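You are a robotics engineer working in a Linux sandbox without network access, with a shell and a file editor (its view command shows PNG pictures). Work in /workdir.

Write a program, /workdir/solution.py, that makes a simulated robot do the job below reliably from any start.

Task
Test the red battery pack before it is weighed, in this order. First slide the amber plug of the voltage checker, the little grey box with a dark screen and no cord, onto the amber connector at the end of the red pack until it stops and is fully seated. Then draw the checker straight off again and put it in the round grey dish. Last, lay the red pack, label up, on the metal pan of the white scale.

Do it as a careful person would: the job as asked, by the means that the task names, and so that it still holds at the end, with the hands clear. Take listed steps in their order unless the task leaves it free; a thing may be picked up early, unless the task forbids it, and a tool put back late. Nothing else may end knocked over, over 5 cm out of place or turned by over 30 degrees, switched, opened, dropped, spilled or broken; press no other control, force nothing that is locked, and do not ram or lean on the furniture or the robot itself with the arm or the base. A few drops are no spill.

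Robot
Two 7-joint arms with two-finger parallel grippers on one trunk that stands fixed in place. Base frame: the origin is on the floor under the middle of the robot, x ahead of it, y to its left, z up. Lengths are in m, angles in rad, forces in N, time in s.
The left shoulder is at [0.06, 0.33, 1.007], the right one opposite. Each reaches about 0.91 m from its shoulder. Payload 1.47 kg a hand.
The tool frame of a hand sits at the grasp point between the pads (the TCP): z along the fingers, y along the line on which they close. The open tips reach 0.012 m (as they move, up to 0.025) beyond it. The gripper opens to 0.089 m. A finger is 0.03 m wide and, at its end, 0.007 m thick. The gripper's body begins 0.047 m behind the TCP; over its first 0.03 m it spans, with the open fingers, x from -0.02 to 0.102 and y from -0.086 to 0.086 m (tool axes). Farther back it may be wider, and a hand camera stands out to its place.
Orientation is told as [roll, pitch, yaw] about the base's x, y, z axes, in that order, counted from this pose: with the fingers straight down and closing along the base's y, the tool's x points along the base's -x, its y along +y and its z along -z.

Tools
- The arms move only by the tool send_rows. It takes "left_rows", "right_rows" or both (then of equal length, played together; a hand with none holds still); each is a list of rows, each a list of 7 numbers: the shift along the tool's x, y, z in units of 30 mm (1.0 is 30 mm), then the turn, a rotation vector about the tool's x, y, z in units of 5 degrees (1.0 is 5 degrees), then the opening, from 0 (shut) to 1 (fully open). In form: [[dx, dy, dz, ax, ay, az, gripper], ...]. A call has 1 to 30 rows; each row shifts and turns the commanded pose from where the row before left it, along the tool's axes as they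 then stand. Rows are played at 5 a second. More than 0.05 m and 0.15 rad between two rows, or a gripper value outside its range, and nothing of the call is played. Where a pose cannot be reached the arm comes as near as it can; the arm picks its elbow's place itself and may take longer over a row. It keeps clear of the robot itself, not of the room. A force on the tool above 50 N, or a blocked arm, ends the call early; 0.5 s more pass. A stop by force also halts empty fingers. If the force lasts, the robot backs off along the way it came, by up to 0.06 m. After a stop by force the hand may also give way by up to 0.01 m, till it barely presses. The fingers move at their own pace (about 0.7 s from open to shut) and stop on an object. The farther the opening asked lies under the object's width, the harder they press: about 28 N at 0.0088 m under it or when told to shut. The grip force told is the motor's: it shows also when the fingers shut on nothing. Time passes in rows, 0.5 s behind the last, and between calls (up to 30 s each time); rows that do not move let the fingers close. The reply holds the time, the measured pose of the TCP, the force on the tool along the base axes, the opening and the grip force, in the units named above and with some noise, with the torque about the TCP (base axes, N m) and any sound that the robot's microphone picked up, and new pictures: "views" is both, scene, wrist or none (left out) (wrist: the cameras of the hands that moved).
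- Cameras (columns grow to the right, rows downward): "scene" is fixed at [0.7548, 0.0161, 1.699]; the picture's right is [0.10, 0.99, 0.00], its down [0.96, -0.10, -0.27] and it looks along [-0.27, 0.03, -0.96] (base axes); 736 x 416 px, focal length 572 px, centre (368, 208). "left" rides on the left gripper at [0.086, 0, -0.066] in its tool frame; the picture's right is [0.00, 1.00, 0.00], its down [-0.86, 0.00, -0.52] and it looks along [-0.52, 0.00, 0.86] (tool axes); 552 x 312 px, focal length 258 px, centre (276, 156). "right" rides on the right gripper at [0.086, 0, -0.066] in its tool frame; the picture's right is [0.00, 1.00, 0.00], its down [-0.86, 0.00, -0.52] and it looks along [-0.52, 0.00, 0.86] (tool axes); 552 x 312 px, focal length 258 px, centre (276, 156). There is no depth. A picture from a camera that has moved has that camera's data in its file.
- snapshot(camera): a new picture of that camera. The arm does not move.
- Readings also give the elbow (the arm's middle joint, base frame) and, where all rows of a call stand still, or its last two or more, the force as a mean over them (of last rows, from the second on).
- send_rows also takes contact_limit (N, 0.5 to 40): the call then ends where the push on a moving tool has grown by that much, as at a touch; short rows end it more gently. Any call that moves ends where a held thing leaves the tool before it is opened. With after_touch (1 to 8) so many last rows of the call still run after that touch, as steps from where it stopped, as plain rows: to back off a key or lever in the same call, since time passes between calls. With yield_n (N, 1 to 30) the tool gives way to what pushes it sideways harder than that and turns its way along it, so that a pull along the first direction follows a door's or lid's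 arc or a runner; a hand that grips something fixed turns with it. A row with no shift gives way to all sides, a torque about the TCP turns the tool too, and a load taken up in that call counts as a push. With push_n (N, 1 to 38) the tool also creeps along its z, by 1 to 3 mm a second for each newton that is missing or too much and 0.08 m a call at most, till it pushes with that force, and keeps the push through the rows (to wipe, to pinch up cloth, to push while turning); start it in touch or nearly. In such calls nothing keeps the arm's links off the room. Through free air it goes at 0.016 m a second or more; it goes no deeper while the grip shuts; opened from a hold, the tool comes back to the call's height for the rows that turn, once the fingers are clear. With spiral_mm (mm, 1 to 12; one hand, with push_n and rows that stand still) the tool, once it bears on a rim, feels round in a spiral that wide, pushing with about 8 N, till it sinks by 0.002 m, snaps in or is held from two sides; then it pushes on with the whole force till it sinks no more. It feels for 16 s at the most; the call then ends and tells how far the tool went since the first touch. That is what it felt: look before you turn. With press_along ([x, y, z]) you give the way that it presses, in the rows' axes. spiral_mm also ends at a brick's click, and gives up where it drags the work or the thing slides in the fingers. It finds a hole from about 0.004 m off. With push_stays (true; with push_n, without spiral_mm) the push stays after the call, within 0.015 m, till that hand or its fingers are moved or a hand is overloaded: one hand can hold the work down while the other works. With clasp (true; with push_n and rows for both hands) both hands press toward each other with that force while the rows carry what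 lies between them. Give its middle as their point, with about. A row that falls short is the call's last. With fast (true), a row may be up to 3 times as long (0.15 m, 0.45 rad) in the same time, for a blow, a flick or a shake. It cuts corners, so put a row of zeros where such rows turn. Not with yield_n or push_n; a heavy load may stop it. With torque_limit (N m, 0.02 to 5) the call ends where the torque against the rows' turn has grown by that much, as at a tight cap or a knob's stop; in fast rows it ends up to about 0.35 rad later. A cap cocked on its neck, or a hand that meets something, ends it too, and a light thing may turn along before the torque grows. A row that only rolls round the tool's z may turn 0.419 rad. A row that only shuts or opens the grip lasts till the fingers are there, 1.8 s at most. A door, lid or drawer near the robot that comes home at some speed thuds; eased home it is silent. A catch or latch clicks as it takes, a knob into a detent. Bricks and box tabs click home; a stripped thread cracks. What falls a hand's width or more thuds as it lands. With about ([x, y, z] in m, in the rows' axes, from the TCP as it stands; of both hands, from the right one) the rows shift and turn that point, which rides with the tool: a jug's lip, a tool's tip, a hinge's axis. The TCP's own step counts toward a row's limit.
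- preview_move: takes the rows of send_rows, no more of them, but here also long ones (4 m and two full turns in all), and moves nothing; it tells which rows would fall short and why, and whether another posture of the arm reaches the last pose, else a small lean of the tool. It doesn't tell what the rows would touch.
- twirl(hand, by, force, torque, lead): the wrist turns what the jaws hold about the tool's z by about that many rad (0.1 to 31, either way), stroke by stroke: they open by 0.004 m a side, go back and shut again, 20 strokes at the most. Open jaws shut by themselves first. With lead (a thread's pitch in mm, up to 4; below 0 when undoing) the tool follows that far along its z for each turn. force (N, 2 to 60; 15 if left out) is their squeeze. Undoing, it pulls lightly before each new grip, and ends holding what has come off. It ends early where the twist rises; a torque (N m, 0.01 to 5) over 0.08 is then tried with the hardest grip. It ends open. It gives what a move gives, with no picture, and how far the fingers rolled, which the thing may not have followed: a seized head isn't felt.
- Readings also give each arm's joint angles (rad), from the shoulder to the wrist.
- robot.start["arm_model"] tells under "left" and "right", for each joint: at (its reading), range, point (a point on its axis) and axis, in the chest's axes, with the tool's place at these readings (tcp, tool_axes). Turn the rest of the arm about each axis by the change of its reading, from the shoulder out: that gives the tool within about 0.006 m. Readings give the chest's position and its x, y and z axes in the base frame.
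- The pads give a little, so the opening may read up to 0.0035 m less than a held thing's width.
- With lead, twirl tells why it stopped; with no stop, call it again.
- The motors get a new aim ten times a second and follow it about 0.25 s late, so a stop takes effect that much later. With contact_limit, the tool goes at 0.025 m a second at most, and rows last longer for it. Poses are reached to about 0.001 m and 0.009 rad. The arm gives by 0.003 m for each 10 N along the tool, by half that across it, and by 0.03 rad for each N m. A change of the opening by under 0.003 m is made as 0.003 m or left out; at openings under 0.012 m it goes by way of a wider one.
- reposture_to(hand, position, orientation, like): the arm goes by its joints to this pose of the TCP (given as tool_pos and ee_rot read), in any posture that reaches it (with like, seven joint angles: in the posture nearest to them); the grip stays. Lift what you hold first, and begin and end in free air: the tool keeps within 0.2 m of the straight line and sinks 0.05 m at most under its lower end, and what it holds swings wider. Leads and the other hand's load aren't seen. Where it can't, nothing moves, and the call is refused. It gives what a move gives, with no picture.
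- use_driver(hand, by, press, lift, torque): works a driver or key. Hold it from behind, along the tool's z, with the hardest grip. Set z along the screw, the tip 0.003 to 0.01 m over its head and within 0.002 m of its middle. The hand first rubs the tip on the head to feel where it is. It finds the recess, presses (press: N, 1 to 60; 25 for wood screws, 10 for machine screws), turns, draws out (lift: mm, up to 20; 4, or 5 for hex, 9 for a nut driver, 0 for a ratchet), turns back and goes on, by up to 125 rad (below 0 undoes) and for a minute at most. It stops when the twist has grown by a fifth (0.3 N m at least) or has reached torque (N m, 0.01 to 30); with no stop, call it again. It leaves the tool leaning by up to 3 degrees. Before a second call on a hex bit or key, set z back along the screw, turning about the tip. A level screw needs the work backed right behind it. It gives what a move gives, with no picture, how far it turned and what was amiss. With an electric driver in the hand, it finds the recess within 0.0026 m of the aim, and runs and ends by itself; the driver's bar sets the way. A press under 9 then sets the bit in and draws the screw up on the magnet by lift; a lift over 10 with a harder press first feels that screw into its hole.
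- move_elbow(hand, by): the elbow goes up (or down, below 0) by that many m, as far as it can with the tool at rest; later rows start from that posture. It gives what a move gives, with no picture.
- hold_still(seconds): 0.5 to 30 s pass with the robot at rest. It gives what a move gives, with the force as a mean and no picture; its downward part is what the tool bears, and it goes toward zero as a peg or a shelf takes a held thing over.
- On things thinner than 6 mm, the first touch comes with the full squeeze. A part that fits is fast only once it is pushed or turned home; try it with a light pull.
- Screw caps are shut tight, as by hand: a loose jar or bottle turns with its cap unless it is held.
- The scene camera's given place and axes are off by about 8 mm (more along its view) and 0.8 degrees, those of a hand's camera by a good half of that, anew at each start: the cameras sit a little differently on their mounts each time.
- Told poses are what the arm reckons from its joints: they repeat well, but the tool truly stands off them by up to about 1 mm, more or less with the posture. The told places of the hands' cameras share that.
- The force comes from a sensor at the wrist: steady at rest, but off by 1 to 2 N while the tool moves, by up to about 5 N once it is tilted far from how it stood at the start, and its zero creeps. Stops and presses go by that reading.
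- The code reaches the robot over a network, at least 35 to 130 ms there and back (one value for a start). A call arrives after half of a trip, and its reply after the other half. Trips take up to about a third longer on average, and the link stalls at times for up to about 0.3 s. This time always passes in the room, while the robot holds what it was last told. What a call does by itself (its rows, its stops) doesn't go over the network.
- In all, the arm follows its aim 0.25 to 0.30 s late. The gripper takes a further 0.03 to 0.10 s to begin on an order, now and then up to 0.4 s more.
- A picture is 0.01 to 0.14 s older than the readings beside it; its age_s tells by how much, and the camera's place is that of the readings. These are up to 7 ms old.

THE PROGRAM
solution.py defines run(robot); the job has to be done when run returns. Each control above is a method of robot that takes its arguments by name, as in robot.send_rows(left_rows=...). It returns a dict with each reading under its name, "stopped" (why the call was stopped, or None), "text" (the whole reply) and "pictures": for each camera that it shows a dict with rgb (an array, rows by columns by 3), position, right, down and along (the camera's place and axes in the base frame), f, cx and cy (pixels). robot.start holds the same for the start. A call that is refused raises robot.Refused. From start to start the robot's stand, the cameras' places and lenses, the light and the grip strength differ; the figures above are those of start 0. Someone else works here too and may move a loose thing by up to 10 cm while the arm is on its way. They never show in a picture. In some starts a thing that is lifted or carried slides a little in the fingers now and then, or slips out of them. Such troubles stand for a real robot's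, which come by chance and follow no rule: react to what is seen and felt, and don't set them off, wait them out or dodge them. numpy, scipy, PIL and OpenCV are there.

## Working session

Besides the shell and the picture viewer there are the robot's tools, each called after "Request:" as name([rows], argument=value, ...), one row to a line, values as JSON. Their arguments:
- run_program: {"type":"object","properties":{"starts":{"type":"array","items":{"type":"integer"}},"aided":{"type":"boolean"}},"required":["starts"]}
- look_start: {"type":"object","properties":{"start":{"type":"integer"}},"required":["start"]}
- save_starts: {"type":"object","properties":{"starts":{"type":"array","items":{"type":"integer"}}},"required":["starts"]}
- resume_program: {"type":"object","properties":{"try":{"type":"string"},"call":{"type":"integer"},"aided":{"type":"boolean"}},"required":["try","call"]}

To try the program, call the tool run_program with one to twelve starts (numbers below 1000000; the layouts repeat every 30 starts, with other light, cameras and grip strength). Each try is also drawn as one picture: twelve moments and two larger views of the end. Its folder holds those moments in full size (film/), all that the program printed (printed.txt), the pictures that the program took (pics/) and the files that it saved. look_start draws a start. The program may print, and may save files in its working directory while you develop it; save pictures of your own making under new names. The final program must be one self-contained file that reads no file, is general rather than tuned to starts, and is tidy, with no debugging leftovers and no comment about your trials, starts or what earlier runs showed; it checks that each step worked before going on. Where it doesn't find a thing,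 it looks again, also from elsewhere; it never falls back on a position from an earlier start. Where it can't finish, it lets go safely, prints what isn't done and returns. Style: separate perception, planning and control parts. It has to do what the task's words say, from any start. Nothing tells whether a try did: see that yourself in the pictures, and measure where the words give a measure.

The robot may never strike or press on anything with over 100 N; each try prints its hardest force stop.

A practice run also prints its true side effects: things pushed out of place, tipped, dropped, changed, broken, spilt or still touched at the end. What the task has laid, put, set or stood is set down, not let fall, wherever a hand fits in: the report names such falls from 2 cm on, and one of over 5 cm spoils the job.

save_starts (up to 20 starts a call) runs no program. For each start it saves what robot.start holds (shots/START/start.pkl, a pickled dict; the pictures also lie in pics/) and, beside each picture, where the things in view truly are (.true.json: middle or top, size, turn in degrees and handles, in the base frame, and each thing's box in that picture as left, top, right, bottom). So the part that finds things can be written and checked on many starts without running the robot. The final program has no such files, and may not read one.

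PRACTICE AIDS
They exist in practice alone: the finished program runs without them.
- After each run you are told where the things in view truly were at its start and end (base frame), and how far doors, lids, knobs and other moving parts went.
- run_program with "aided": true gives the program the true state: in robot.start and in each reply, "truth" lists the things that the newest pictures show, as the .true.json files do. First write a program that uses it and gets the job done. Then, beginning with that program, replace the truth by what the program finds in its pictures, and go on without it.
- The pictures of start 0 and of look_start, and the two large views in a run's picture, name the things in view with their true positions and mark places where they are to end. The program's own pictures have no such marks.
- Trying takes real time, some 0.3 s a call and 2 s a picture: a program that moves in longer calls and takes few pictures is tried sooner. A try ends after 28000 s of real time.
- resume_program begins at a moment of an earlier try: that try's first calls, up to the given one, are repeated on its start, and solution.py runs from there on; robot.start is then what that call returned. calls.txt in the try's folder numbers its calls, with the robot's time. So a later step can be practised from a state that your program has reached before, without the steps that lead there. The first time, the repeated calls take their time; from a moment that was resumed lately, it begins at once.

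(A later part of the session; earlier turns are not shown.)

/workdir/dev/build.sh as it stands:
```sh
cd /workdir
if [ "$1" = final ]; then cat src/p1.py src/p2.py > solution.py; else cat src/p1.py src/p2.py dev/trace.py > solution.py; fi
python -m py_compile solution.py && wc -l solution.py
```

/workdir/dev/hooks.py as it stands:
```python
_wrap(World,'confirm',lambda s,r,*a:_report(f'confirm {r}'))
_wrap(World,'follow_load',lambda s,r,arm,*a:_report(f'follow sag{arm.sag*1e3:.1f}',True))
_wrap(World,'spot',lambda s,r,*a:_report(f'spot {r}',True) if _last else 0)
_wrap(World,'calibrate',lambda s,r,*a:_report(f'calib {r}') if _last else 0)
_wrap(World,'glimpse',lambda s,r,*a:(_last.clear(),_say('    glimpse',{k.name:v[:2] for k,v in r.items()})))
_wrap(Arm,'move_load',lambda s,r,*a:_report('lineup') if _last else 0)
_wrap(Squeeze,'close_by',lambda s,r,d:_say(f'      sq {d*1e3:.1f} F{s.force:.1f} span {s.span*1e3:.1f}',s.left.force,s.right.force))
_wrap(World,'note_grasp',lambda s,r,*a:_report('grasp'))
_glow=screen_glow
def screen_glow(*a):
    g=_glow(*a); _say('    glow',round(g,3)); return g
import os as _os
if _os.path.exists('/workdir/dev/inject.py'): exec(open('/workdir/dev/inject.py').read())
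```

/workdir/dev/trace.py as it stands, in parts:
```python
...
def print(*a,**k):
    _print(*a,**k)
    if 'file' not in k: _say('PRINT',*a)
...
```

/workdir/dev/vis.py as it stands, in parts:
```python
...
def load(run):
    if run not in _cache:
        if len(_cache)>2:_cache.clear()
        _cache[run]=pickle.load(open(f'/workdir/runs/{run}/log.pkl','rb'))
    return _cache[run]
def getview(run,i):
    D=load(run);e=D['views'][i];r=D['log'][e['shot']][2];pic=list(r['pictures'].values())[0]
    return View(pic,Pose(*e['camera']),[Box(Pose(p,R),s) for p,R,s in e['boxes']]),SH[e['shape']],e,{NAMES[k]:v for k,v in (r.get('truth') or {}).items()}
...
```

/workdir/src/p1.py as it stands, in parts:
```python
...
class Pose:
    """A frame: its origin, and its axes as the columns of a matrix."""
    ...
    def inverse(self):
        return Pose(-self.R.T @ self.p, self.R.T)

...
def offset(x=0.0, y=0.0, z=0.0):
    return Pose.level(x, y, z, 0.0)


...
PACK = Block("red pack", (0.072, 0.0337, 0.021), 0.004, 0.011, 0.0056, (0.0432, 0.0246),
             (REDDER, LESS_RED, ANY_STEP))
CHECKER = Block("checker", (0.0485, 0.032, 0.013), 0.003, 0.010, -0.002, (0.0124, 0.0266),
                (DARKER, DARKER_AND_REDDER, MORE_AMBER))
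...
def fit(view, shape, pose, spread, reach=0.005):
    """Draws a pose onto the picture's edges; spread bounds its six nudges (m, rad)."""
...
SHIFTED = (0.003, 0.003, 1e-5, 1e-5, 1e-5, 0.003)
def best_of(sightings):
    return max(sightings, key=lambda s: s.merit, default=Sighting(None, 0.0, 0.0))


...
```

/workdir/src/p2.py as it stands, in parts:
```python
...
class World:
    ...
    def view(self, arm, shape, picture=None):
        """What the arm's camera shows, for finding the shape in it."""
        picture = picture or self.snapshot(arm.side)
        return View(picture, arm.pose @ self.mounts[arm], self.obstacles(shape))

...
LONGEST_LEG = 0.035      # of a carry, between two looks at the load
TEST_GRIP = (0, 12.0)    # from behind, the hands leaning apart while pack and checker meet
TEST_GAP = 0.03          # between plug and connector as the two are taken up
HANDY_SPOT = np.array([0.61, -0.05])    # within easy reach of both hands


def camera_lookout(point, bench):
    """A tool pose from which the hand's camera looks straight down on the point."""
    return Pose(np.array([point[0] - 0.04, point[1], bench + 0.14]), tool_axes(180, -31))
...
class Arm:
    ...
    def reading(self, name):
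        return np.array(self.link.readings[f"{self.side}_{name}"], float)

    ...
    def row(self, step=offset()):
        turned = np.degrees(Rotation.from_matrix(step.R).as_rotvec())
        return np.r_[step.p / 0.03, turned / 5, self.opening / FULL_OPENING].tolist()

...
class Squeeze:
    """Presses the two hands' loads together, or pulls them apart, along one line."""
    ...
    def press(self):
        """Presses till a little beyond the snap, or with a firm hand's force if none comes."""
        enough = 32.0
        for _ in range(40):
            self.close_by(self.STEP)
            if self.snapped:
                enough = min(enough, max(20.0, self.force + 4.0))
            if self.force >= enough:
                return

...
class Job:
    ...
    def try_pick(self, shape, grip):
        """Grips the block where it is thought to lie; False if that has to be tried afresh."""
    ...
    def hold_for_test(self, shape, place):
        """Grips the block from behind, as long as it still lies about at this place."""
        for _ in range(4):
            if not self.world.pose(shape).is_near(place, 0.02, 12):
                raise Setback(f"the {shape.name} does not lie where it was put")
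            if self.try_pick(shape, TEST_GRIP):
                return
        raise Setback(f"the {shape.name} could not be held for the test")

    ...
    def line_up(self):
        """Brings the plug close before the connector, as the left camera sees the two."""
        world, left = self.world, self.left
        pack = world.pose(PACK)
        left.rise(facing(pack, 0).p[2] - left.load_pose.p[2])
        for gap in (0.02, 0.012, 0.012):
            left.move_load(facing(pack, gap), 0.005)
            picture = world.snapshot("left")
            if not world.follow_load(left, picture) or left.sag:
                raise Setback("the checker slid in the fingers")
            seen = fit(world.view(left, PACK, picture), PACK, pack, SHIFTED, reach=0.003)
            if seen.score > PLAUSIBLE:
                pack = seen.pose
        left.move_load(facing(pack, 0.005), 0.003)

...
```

```bash
cd /workdir && grep -n "calib\|confirm True \(dish\|checker\)" runs/029_start52/trace.txt | cut -c1-200 | head; cat dev/show.py; python dev/show.py runs/029_start52 24 27 29 31; grep -h "lineup" runs/02[6-9]*/trace.txt runs/031*/trace.txt | sed -E 's/.* s([0-9.]+) sh.* d \(([^ ]+) ([^ ]+) .*err \[ *([^ ]+) +([^ ]+) .*/\1 \2 \3 \4 \5/' | python -c "
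import sys,numpy as np
a=np.array([l.split() for l in sys.stdin],float); print(len(a)); print(np.percentile(a,[0,2,10,50,90,98,100],axis=0).round(2))"
```

```text
5:  13.9     v0 calib True fingers n148 s0.91 sh1.00 (6.7 -3.8 0.5 h-0.1 p0.1 r-0.1) d (0.0 -0.0 -0.0 h-0.0 p-0.0 r-0.1) 
10:  23.8     v3 calib True fingers n148 s0.99 sh0.94 (3.0 1.8 -9.6 h0.0 p0.3 r-0.3) d (0.0 -0.0 -0.0 h-0.0 p0.1 r-0.0) 
11:  23.8     v4 confirm True dish n6 s0.66 sh1.00 (590.0 219.8 749.6 h-0.0 p0.0 r0.0) d (0.1 -0.0 0.0 h-0.0 p0.0 r0.0) err [ 0.  -0.2 -0.4] tilt0 yaw-90.0
13:  26.6     v5 confirm True checker n41 s0.84 sh1.00 (616.2 119.6 749.6 h-0.5 p-0.0 r-0.0) d (-0.9 0.1 0.0 h-0.2 p-0.0 r-0.0) err [ 0.2 -0.5 -0.4] tilt90 yaw-90.0
17:  33.0     v6 confirm True checker n1 s0.84 sh1.00 (615.4 119.8 749.6 h-0.3 p0.0 r-0.0) d (-0.8 0.2 0.0 h0.3 p0.0 r-0.0) err [-0.6 -0.2 -0.4] tilt90 yaw-90.0
18:  38.6     v7 confirm True checker n1 s0.67 sh1.00 (615.3 120.2 749.6 h-0.2 p0.0 r0.0) d (-0.1 0.4 0.0 h0.1 p0.0 r0.0) err [-0.7  0.2 -0.4] tilt90 yaw-90.0
47:  99.1     v23 confirm True checker n1 s0.79 sh1.00 (610.4 58.3 749.6 h-90.0 p-0.0 r0.0) d (2.9 0.2 0.0 h0.2 p-0.0 r0.0) err [ 0.4 -1.7 -0.4] tilt90 yaw-180.0
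48: 104.7     v24 confirm True checker n1 s0.72 sh1.00 (610.5 57.6 749.6 h-90.1 p-0.0 r0.0) d (0.7 0.1 0.0 h-0.1 p-0.0 r0.0) err [ 0.5 -2.4 -0.4] tilt90 yaw-180.0
105: 154.7     v42 confirm True dish n6 s0.61 sh0.89 (589.5 219.2 749.6 h-0.0 p0.0 r-0.0) d (-1.4 -1.2 0.0 h-0.0 p0.0 r-0.0) err [-0.5 -0.8 -0.4] tilt0 yaw-90.0
111: 160.8     v47 confirm True dish n1 s0.71 sh0.65 (590.7 219.3 749.6 h-0.0 p-0.0 r-0.0) d (1.2 0.1 0.0 h-0.0 p-0.0 r-0.0) err [ 0.7 -0.7 -0.4] tilt0 yaw-90.0
exec(open('/workdir/dev/vis.py').read())
ims=[];run=None
for a in sys.argv[1:]:
    if '_' in a: run=a;continue
    full=a.endswith('f');st=a.endswith('s');i=int(a.rstrip('fs'));v,sh,e,T=getview(run,i);p=Pose(*e['start' if st else 'pose'])
    ims.append(label(draw2(v,sh,p,pad=400 if full else 14),f"{run[4:]} v{a} {e['tag']} {rate(v,sh,p).score:.2f}"))
sheet(ims,min(4,len(ims)))
110
[[ 0.39 -5.   -1.8  -1.4  -4.6 ]
 [ 0.48 -4.01 -1.18 -1.26 -4.28]
 [ 0.59 -2.5  -0.51 -0.6  -3.51]
 [ 0.71 -0.15  0.1   0.   -1.2 ]
 [ 0.77  0.7   0.5   0.74  1.11]
 [ 0.81  2.91  0.7   1.3   5.6 ]
 [ 0.84  5.8   1.4   1.3   7.2 ]]Traceback (most recent call last):
  File "/workdir/dev/show.py", line 5, in <module>
    full=a.endswith('f');st=a.endswith('s');i=int(a.rstrip('fs'));v,sh,e,T=getview(run,i);p=Pose(*e['start' if st else 'pose'])
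                                                                           ~~~~~~~^^^^^^^
  File "<string>", line 32, in getview
  File "<string>", line 29, in load
FileNotFoundError: [Errno 2] No such file or directory: '/workdir/runs/runs/029_start52/log.pkl'
```

View /workdir/v/a.png

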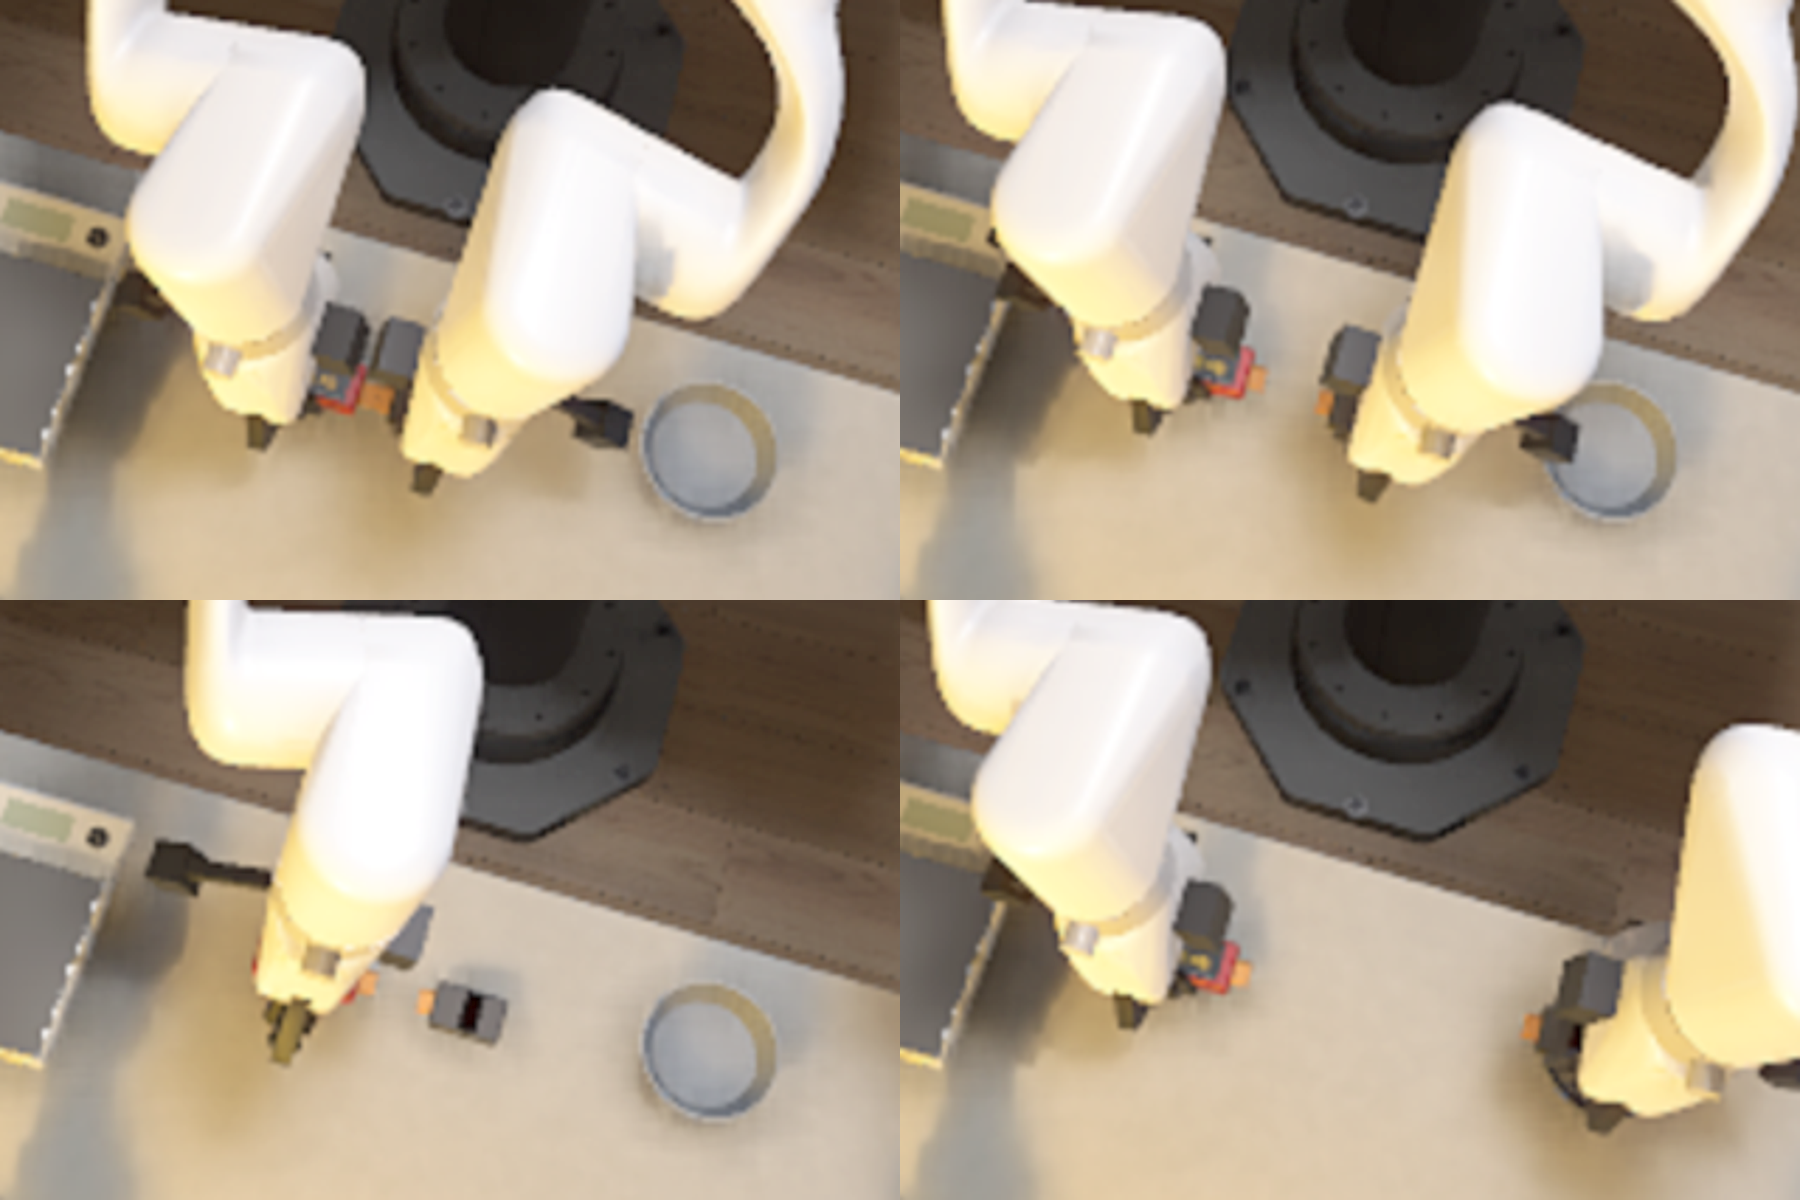

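```bash
cd /workdir && cat dev/vis.py | head -50; python dev/show.py 029_start52 24 27s 27 31
```

```text
import pickle,json,time,sys,glob
exec(open('/workdir/src/p1.py').read())
np.set_printoptions(precision=4,suppress=True,linewidth=170)
NAMES={'red battery pack':PACK,'voltage checker':CHECKER,'grey parts dish':DISH,'bench scale':SCALE}
def true_xy(t,shape,pose):
    off={PACK:0.0055,CHECKER:0.005,DISH:0,SCALE:-0.024}[shape]
    return pose.place([off,0,0])[:2]-np.array(t['centre'][:2])
def draw(view,shape,pose,sc=3,pad=12,im=None,size=None):
    i,p,a=shape.outline(pose.inverse().place(view.camera.p)); px=view.project(pose.place(p)); ok=view.sees(pose.place(p))
    lo=np.clip(px.min(0)-pad,0,np.array(view.rgb.shape[1::-1])-20).astype(int);hi=np.maximum(np.minimum(px.max(0)+pad,view.rgb.shape[1::-1]).astype(int),lo+20)
    if size: sc=min(size/(hi-lo))
    im=cv2.resize((255*(view.rgb[lo[1]:hi[1],lo[0]:hi[0],::-1]/255)**0.7).astype(np.uint8),None,fx=sc,fy=sc,interpolation=cv2.INTER_CUBIC)
    for q,o in zip(px,ok): cv2.circle(im,tuple(np.round(((q-lo+.5)*sc-.5)*8).astype(int).tolist()),9,(0,255,0) if o else(255,0,255),-1,cv2.LINE_AA,3)
    return im
def sheet(ims,cols,name='/workdir/v/a.png'):
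    H=max(i.shape[0] for i in ims);W=max(i.shape[1] for i in ims)
    ims=[cv2.copyMakeBorder(i,0,H-i.shape[0],0,W-i.shape[1],0) for i in ims]
    while len(ims)%cols: ims.append(np.zeros_like(ims[0]))
    cv2.imwrite(name,np.vstack([np.hstack(ims[i:i+cols]) for i in range(0,len(ims),cols)]))
def label(im,t): cv2.putText(im,t,(3,12),0,0.42,(0,255,255),1); return im

def tool(st,h): return Pose(np.array(st[h+'_tool_pos']),Rotation.from_euler('xyz',st[h+'_ee_rot']).as_matrix()@FINGERS_DOWN)
MOUNT=Pose(np.array([0.086,0,-0.066]),Rotation.from_matrix(np.array([[0,1,0],[-0.856,0,-0.517],[-0.517,0,0.856]]).T).as_matrix())
SH={s.name:s for s in(PACK,CHECKER,DISH,SCALE,OPEN_FINGERS)}
_cache={}
def load(run):
    if run not in _cache:
        if len(_cache)>2:_cache.clear()
        _cache[run]=pickle.load(open(f'/workdir/runs/{run}/log.pkl','rb'))
    return _cache[run]
def getview(run,i):
    D=load(run);e=D['views'][i];r=D['log'][e['shot']][2];pic=list(r['pictures'].values())[0]
    return View(pic,Pose(*e['camera']),[Box(Pose(p,R),s) for p,R,s in e['boxes']]),SH[e['shape']],e,{NAMES[k]:v for k,v in (r.get('truth') or {}).items()}
def ps(p):
    a=Rotation.from_matrix(p.R).as_euler('ZYX',degrees=True); return f"({p.p[0]*1e3:.1f} {p.p[1]*1e3:.1f} {p.p[2]*1e3:.1f} h{a[0]:.1f} p{a[1]:.1f} r{a[2]:.1f})"
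def draw2(view,shape,pose,size=400,pad=14):
    i,p,a=shape.outline(pose.inverse().place(view.camera.p)); px=view.project(pose.place(p)); ok=view.sees(pose.place(p))
    wh=np.array(view.rgb.shape[1::-1]);lo=np.clip(px.min(0)-pad,0,wh-40).astype(int);hi=np.maximum(np.minimum(px.max(0)+pad,wh).astype(int),lo+40)
    sc=min(size/(hi-lo))
    im=cv2.resize((255*(view.rgb[lo[1]:hi[1],lo[0]:hi[0],::-1]/255)**0.65).astype(np.uint8),None,fx=sc,fy=sc,interpolation=cv2.INTER_CUBIC)
    m=match_edges(view,shape,pose,.0008);sup={}
    if m is not None:
        sl=np.maximum(1,.0007*np.linalg.norm(m[3][:,:3],axis=1));sup=dict(zip(m[0],m[2]*np.exp(-.5*(m[1]/sl)**4)))
    for k,q,o in zip(i,px,ok):
        s=sup.get(k,0);cv2.circle(im,tuple(np.round(((q-lo+.5)*sc-.5)*8).astype(int).tolist()),12,((0,255,0) if s>.6 else (0,255,255) if s>.25 else (255,120,0)) if o else(255,0,255),-1,cv2.LINE_AA,3)
    return im
```

View /workdir/v/a.png

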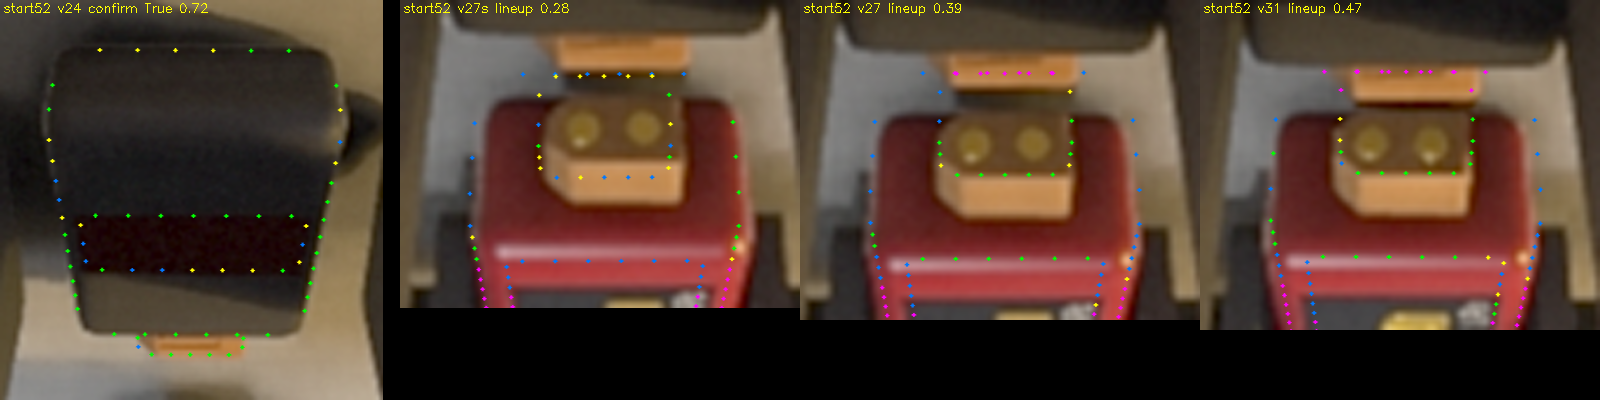

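```bash
cd /workdir && cat > dev/t24.py <<'E'
exec(open('/workdir/dev/vis.py').read())
import os
out=[]
for r in sorted(glob.glob('/workdir/runs/02[6-9]_*')+glob.glob('/workdir/runs/031_*')):
    run=os.path.basename(r); D=load(run); first=None
    for i,e in enumerate(D['views']):
        if e['tag']!='lineup' or e['shape']!='red pack': first=None if e['tag'].startswith('grasp') else first; continue
        v,sh,e,T=getview(run,i)
        first=first or Pose(*e['start'])
        b=best_of(fit(v,PACK,first@offset(a),SHIFTED,reach=0.003) for a in(-0.006,-0.003,0,0.003,0.006))
        old=Pose(*e['pose']); d=(old.inverse()@b.pose).p*1e3
        out.append((e['score'],b.score,d[0],d[1]))
        if abs(d[0])>1 or abs(d[1])>0.35 or b.score<0.55: print(run,i,f"{e['score']:.2f}->{b.score:.2f}",d[:2].round(1),((first.inverse()@b.pose).p*1e3)[:2].round(1))
a=np.array(out); print(len(a)); print(np.percentile(a,[0,5,50,95,100],axis=0).round(2))
E
python dev/t24.py
```

```text
027_start38 27 0.62->0.66 [-1.2  0.1] [0.8 0. ]
029_start52 27 0.39->0.44 [-11.9   0.3] [-6.5 -1. ]
029_start52 29 0.46->0.54 [-12.1   0. ] [-6.3 -0.6]
029_start52 31 0.47->0.52 [-0.1 -0.3] [ 6.2 -1.6]
110
[[  0.39   0.44 -12.13  -0.33]
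 [  0.56   0.56  -0.15  -0.11]
 [  0.71   0.71  -0.    -0.02]
 [  0.8    0.8    0.1    0.05]
 [  0.84   0.84   0.79   0.26]]
```

```bash
cd /workdir && python - <<'E'
p='src/p2.py'; s=open(p).read()
def rep(a,b):
    global s
    assert s.count(a)==1,a
    s=s.replace(a,b)
rep('''TEST_GRIP = (0, 12.0)    # from behind, the hands leaning apart while pack and checker meet
TEST_GAP = 0.03          # between plug and connector as the two are taken up
HANDY_SPOT = np.array([0.61, -0.05])    # within easy reach of both hands
''','''TEST_GAP = 0.03          # between plug and connector as the two are taken up
HANDY_SPOT = np.array([0.61, -0.05])    # within easy reach of both hands

# From behind, the hands leaning well apart while pack and checker meet.
TEST_GRIPS = {PACK: (0, 20.0), CHECKER: (0, 12.0)}
''')
rep("self.try_pick(shape, TEST_GRIP)","self.try_pick(shape, TEST_GRIPS[shape])")
rep('''        """Presses till a little beyond the snap, or with a firm hand's force if none comes."""
        enough = 32.0
''','''        """Presses till a little beyond the snap, or with a firm hand's force if none comes.

        Ends at once where the hands come closer than the plug allows: a load is giving way.
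        """
        enough, too_close = 32.0, self.span - 0.015
''')
rep("            if self.force >= enough:\n","            if self.force >= enough or self.span < too_close:\n")
rep('''            seen = fit(world.view(left, PACK, picture), PACK, pack, SHIFTED, reach=0.003)
''','''            view = world.view(left, PACK, picture)
            seen = best_of(fit(view, PACK, pack @ offset(ahead), SHIFTED, reach=0.003)
                           for ahead in (0.0, -0.004, 0.004))
''')
open(p,'w').write(s)
E
sed -i "s/_report('lineup') if _last/_report('lineup',True) if _last/" dev/hooks.py
cat > dev/inject_give.py <<'E'
import random as _rnd
_close=Squeeze.close_by; _g={'at':_rnd.choice((10,14,19)),'done':False}
def _close2(s,d):
    _close(s,d)
    if not _g['done'] and d>0 and s.force>_g['at']:
        _g['done']=True; print('INJECT give way at',round(s.force,1),'snapped',s.snapped,'span',round(s.span*1e3,1))
        s.left.opening=0.036; s.link.readings=s.link.robot.send_rows(left_rows=[s.left.row()],right_rows=[s.right.row()])
        print('  open: span',round(s.span*1e3,1),s.left.force,s.left.reading('ft_torque'))
        s.left.opening=0.0; s.link.readings=s.link.robot.send_rows(left_rows=[s.left.row()],right_rows=[s.right.row()])
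        print('  shut: span',round(s.span*1e3,1),s.left.force,s.left.reading('ft_torque'),s.left.width)
Squeeze.close_by=_close2
E
cp dev/inject_give.py dev/inject.py; sh dev/build.sh
```

```text
1332 solution.py
```

Request:
run_program(starts=[56,57,58,59], aided=true)

```text
start 56: the program ran to its end; ended at 306 s after 270 calls; force stops 0; side effects: none; picture: runs/034_start56/film.png
truly, at the start (base frame, m): red battery pack middle [0.711, -0.05, 0.76], turned -90.0 degrees; voltage checker middle [0.621, 0.12, 0.756], turned -90.0 degrees; grey parts dish middle [0.59, 0.22, 0.76], turned -90.0 degrees; scale pan top [0.664, -0.26, 0.78], turned -90.0 degrees; scale power button middle [0.572, -0.215, 0.772], slid to -0.0 (shut 0.0, open 0.002); tare button middle [0.572, -0.305, 0.772], slid to -0.0 (shut 0.0, open 0.002); bench scale middle [0.64, -0.26, 0.761], turned -90.0 degrees; scale pan middle [0.664, -0.26, 0.778], slid to 0.0001 (shut -0.001, open 0.004); red propeller nut middle [0.936, 0.17, 0.947], turned -90.0 degrees; motor bell middle [0.936, 0.17, 0.925], turned to 0.0 degrees (shut 0.0, open 360.0)
truly, at the end (base frame, m): red battery pack middle [0.663, -0.262, 0.791], turned -178.0 degrees; voltage checker middle [0.592, 0.217, 0.758], turned -173.0 degrees; grey parts dish middle [0.591, 0.22, 0.76], turned -90.0 degrees; scale pan top [0.664, -0.26, 0.78], turned -90.0 degrees; tare button middle [0.572, -0.305, 0.772], slid to -0.0 (shut 0.0, open 0.002); scale power button middle [0.572, -0.215, 0.772], slid to -0.0 (shut 0.0, open 0.002); bench scale middle [0.64, -0.26, 0.761], turned -90.0 degrees; scale pan middle [0.664, -0.26, 0.778], slid to 0.0003 (shut -0.001, open 0.004)
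truly, parts that move: scale power button slides from 0 (shut) to 2 (open) mm: -0 at the start, -0 to -0 on the way, -0 at the end; tare button slides from 0 (shut) to 2 (open) mm: -0 at the start, -0 to -0 on the way, -0 at the end; scale pan slides from -1 (shut) to 4 (open) mm: 0.1 at the start, 0.1 to 0.3 on the way, 0.3 at the end; motor bell turns from 0 (shut) to 360 (open) degrees: 0 at the start, 0 to 0 on the way, 0 at the end; motor bell turns from 0 (shut) to 360 (open) degrees: 0 at the start, 0 to 0 on the way, 0 at the end; motor bell turns from 0 (shut) to 360 (open) degrees: 0 at the start, 0 to 0 on the way, 0 at the end; pliers handle turns from 0 (shut) to 35 (open) degrees: -0 at the start, -0 to -0 on the way, -0 at the end
INJECT give way at 19.6 snapped True span 88.5
  open: span 58.2 [-0.6  2.9 -0.4] [-0.24 -0.09 -0.04]
  shut: span 58.4 [-0.5  3.   0.2] [-0.22 -0.13 -0.02] 0.034
Setback: the plug did not come off
Setback: the red pack slipped out of the fingers
Done: the pack is tested and on the pan, and the checker is in the dish.

start 57: the program ran to its end; ended at 258 s after 247 calls; force stops 0; side effects: none; picture: runs/034_start57/film.png
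truly, at the start (base frame, m): red battery pack middle [0.711, -0.05, 0.76], turned -90.0 degrees; voltage checker middle [0.621, 0.12, 0.756], turned -90.0 degrees; grey parts dish middle [0.59, 0.22, 0.76], turned -90.0 degrees; scale pan top [0.664, -0.26, 0.78], turned -90.0 degrees; scale power button middle [0.572, -0.215, 0.772], slid to -0.0 (shut 0.0, open 0.002); tare button middle [0.572, -0.305, 0.772], slid to -0.0 (shut 0.0, open 0.002); bench scale middle [0.64, -0.26, 0.761], turned -90.0 degrees; scale pan middle [0.664, -0.26, 0.778], slid to 0.0001 (shut -0.001, open 0.004)
truly, at the end (base frame, m): red battery pack middle [0.664, -0.262, 0.791], turned -180.0 degrees; voltage checker middle [0.59, 0.218, 0.758], turned -180.0 degrees; grey parts dish middle [0.59, 0.22, 0.76], turned -90.0 degrees; scale pan top [0.664, -0.26, 0.78], turned -90.0 degrees; tare button middle [0.572, -0.305, 0.772], slid to -0.0 (shut 0.0, open 0.002); scale power button middle [0.572, -0.215, 0.772], slid to -0.0 (shut 0.0, open 0.002); bench scale middle [0.64, -0.26, 0.761], turned -90.0 degrees; scale pan middle [0.664, -0.26, 0.778], slid to 0.0003 (shut -0.001, open 0.004)
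truly, parts that move: scale power button slides from 0 (shut) to 2 (open) mm: -0 at the start, -0 to -0 on the way, -0 at the end; tare button slides from 0 (shut) to 2 (open) mm: -0 at the start, -0 to -0 on the way, -0 at the end; scale pan slides from -1 (shut) to 4 (open) mm: 0.1 at the start, 0.1 to 0.4 on the way, 0.3 at the end; motor bell turns from 0 (shut) to 360 (open) degrees: 0 at the start, 0 to 0 on the way, 0 at the end; pliers handle turns from 0 (shut) to 35 (open) degrees: -0 at the start, -0 to -0 on the way, -0 at the end
INJECT give way at 15.2 snapped False span 90.3
  open: span 62.5 [-0.5 -0.2  0.3] [ 0.03 -0.08  0.01]
  shut: span 63.1 [-0.7  0.   0.1] [ 0.03 -0.07  0.  ] 0.032
Setback: the checker has slid too far in the fingers
Done: the pack is tested and on the pan, and the checker is in the dish.

start 58: the program ran to its end; ended at 267 s after 245 calls; force stops 0; side effects: none; picture: runs/034_start58/film.png
truly, at the start (base frame, m): red battery pack middle [0.711, -0.05, 0.76], turned -90.0 degrees; voltage checker middle [0.621, 0.12, 0.756], turned -90.0 degrees; grey parts dish middle [0.59, 0.22, 0.76], turned -90.0 degrees; scale pan top [0.664, -0.26, 0.78], turned -90.0 degrees; scale power button middle [0.572, -0.215, 0.772], slid to -0.0 (shut 0.0, open 0.002); tare button middle [0.572, -0.305, 0.772], slid to -0.0 (shut 0.0, open 0.002); bench scale middle [0.64, -0.26, 0.761], turned -90.0 degrees; scale pan middle [0.664, -0.26, 0.778], slid to 0.0001 (shut -0.001, open 0.004); long-nose pliers middle [0.945, 0.144, 0.759], turned -85.0 degrees
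truly, at the end (base frame, m): red battery pack middle [0.664, -0.261, 0.791], turned 180.0 degrees; voltage checker middle [0.591, 0.219, 0.758], turned 179.0 degrees; grey parts dish middle [0.59, 0.22, 0.76], turned -90.0 degrees; scale pan top [0.664, -0.26, 0.78], turned -90.0 degrees; tare button middle [0.572, -0.305, 0.772], slid to -0.0 (shut 0.0, open 0.002); scale power button middle [0.572, -0.215, 0.772], slid to -0.0 (shut 0.0, open 0.002); bench scale middle [0.64, -0.26, 0.761], turned -90.0 degrees; scale pan middle [0.664, -0.26, 0.778], slid to 0.0003 (shut -0.001, open 0.004)
truly, parts that move: scale power button slides from 0 (shut) to 2 (open) mm: -0 at the start, -0 to -0 on the way, -0 at the end; tare button slides from 0 (shut) to 2 (open) mm: -0 at the start, -0 to -0 on the way, -0 at the end; scale pan slides from -1 (shut) to 4 (open) mm: 0.1 at the start, 0.1 to 0.3 on the way, 0.3 at the end; motor bell turns from 0 (shut) to 360 (open) degrees: 0 at the start, 0 to 0 on the way, 0 at the end; pliers handle turns from 0 (shut) to 35 (open) degrees: -0 at the start, -0 to -0 on the way, -0 at the end
INJECT give way at 10.5 snapped False span 90.4
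  open: span 73.2 [-0.4 -0.1  0.4] [ 0.03 -0.06  0.02]
  shut: span 73.3 [-0.5 -0.2  0.3] [ 0.04 -0.06  0.02] 0.0324
Setback: the checker has slid too far in the fingers
Done: the pack is tested and on the pan, and the checker is in the dish.

start 59: the program ran to its end; ended at 262 s after 245 calls; force stops 0; side effects: none; picture: runs/034_start59/film.png
truly, at the start (base frame, m): red battery pack middle [0.711, -0.05, 0.76], turned -90.0 degrees; voltage checker middle [0.621, 0.12, 0.756], turned -90.0 degrees; grey parts dish middle [0.59, 0.22, 0.76], turned -90.0 degrees; scale pan top [0.664, -0.26, 0.78], turned -90.0 degrees; tare button middle [0.572, -0.305, 0.772], slid to -0.0 (shut 0.0, open 0.002); scale power button middle [0.572, -0.215, 0.772], slid to -0.0 (shut 0.0, open 0.002); scale pan middle [0.664, -0.26, 0.778], slid to 0.0001 (shut -0.001, open 0.004); bench scale middle [0.64, -0.26, 0.761], turned -90.0 degrees; red propeller nut middle [0.936, -0.17, 0.947], turned -90.0 degrees; motor bell middle [0.936, -0.17, 0.925], turned to 0.0 degrees (shut 0.0, open 360.0); five-wire signal lead middle [0.907, -0.206, 0.757], turned -90.0 degrees
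truly, at the end (base frame, m): red battery pack middle [0.665, -0.26, 0.791], turned 179.0 degrees; voltage checker middle [0.591, 0.219, 0.758], turned 179.0 degrees; grey parts dish middle [0.591, 0.22, 0.76], turned -90.0 degrees; scale pan top [0.664, -0.26, 0.78], turned -90.0 degrees; tare button middle [0.572, -0.305, 0.772], slid to -0.0 (shut 0.0, open 0.002); scale power button middle [0.572, -0.215, 0.772], slid to -0.0 (shut 0.0, open 0.002); bench scale middle [0.64, -0.26, 0.761], turned -90.0 degrees; scale pan middle [0.664, -0.26, 0.778], slid to 0.0003 (shut -0.001, open 0.004)
truly, parts that move: tare button slides from 0 (shut) to 2 (open) mm: -0 at the start, -0 to -0 on the way, -0 at the end; scale power button slides from 0 (shut) to 2 (open) mm: -0 at the start, -0 to -0 on the way, -0 at the end; scale pan slides from -1 (shut) to 4 (open) mm: 0.1 at the start, 0.1 to 0.4 on the way, 0.3 at the end; motor bell turns from 0 (shut) to 360 (open) degrees: 0 at the start, 0 to 0 on the way, 0 at the end; motor bell turns from 0 (shut) to 360 (open) degrees: 0 at the start, 0 to 0 on the way, 0 at the end; motor bell turns from 0 (shut) to 360 (open) degrees: 0 at the start, 0 to 0 on the way, 0 at the end; pliers handle turns from 0 (shut) to 35 (open) degrees: -0 at the start, -0 to -0 on the way, -0 at the end
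INJECT give way at 11.0 snapped False span 91.8
  open: span 74.3 [ 0.3  0.1 -0.4] [-0.03  0.05 -0.01]
  shut: span 74.3 [ 0.2  0.5 -0.5] [-0.09  0.03 -0.01] 0.0325
Setback: the checker has slid too far in the fingers
Done: the pack is tested and on the pan, and the checker is in the dish.
```

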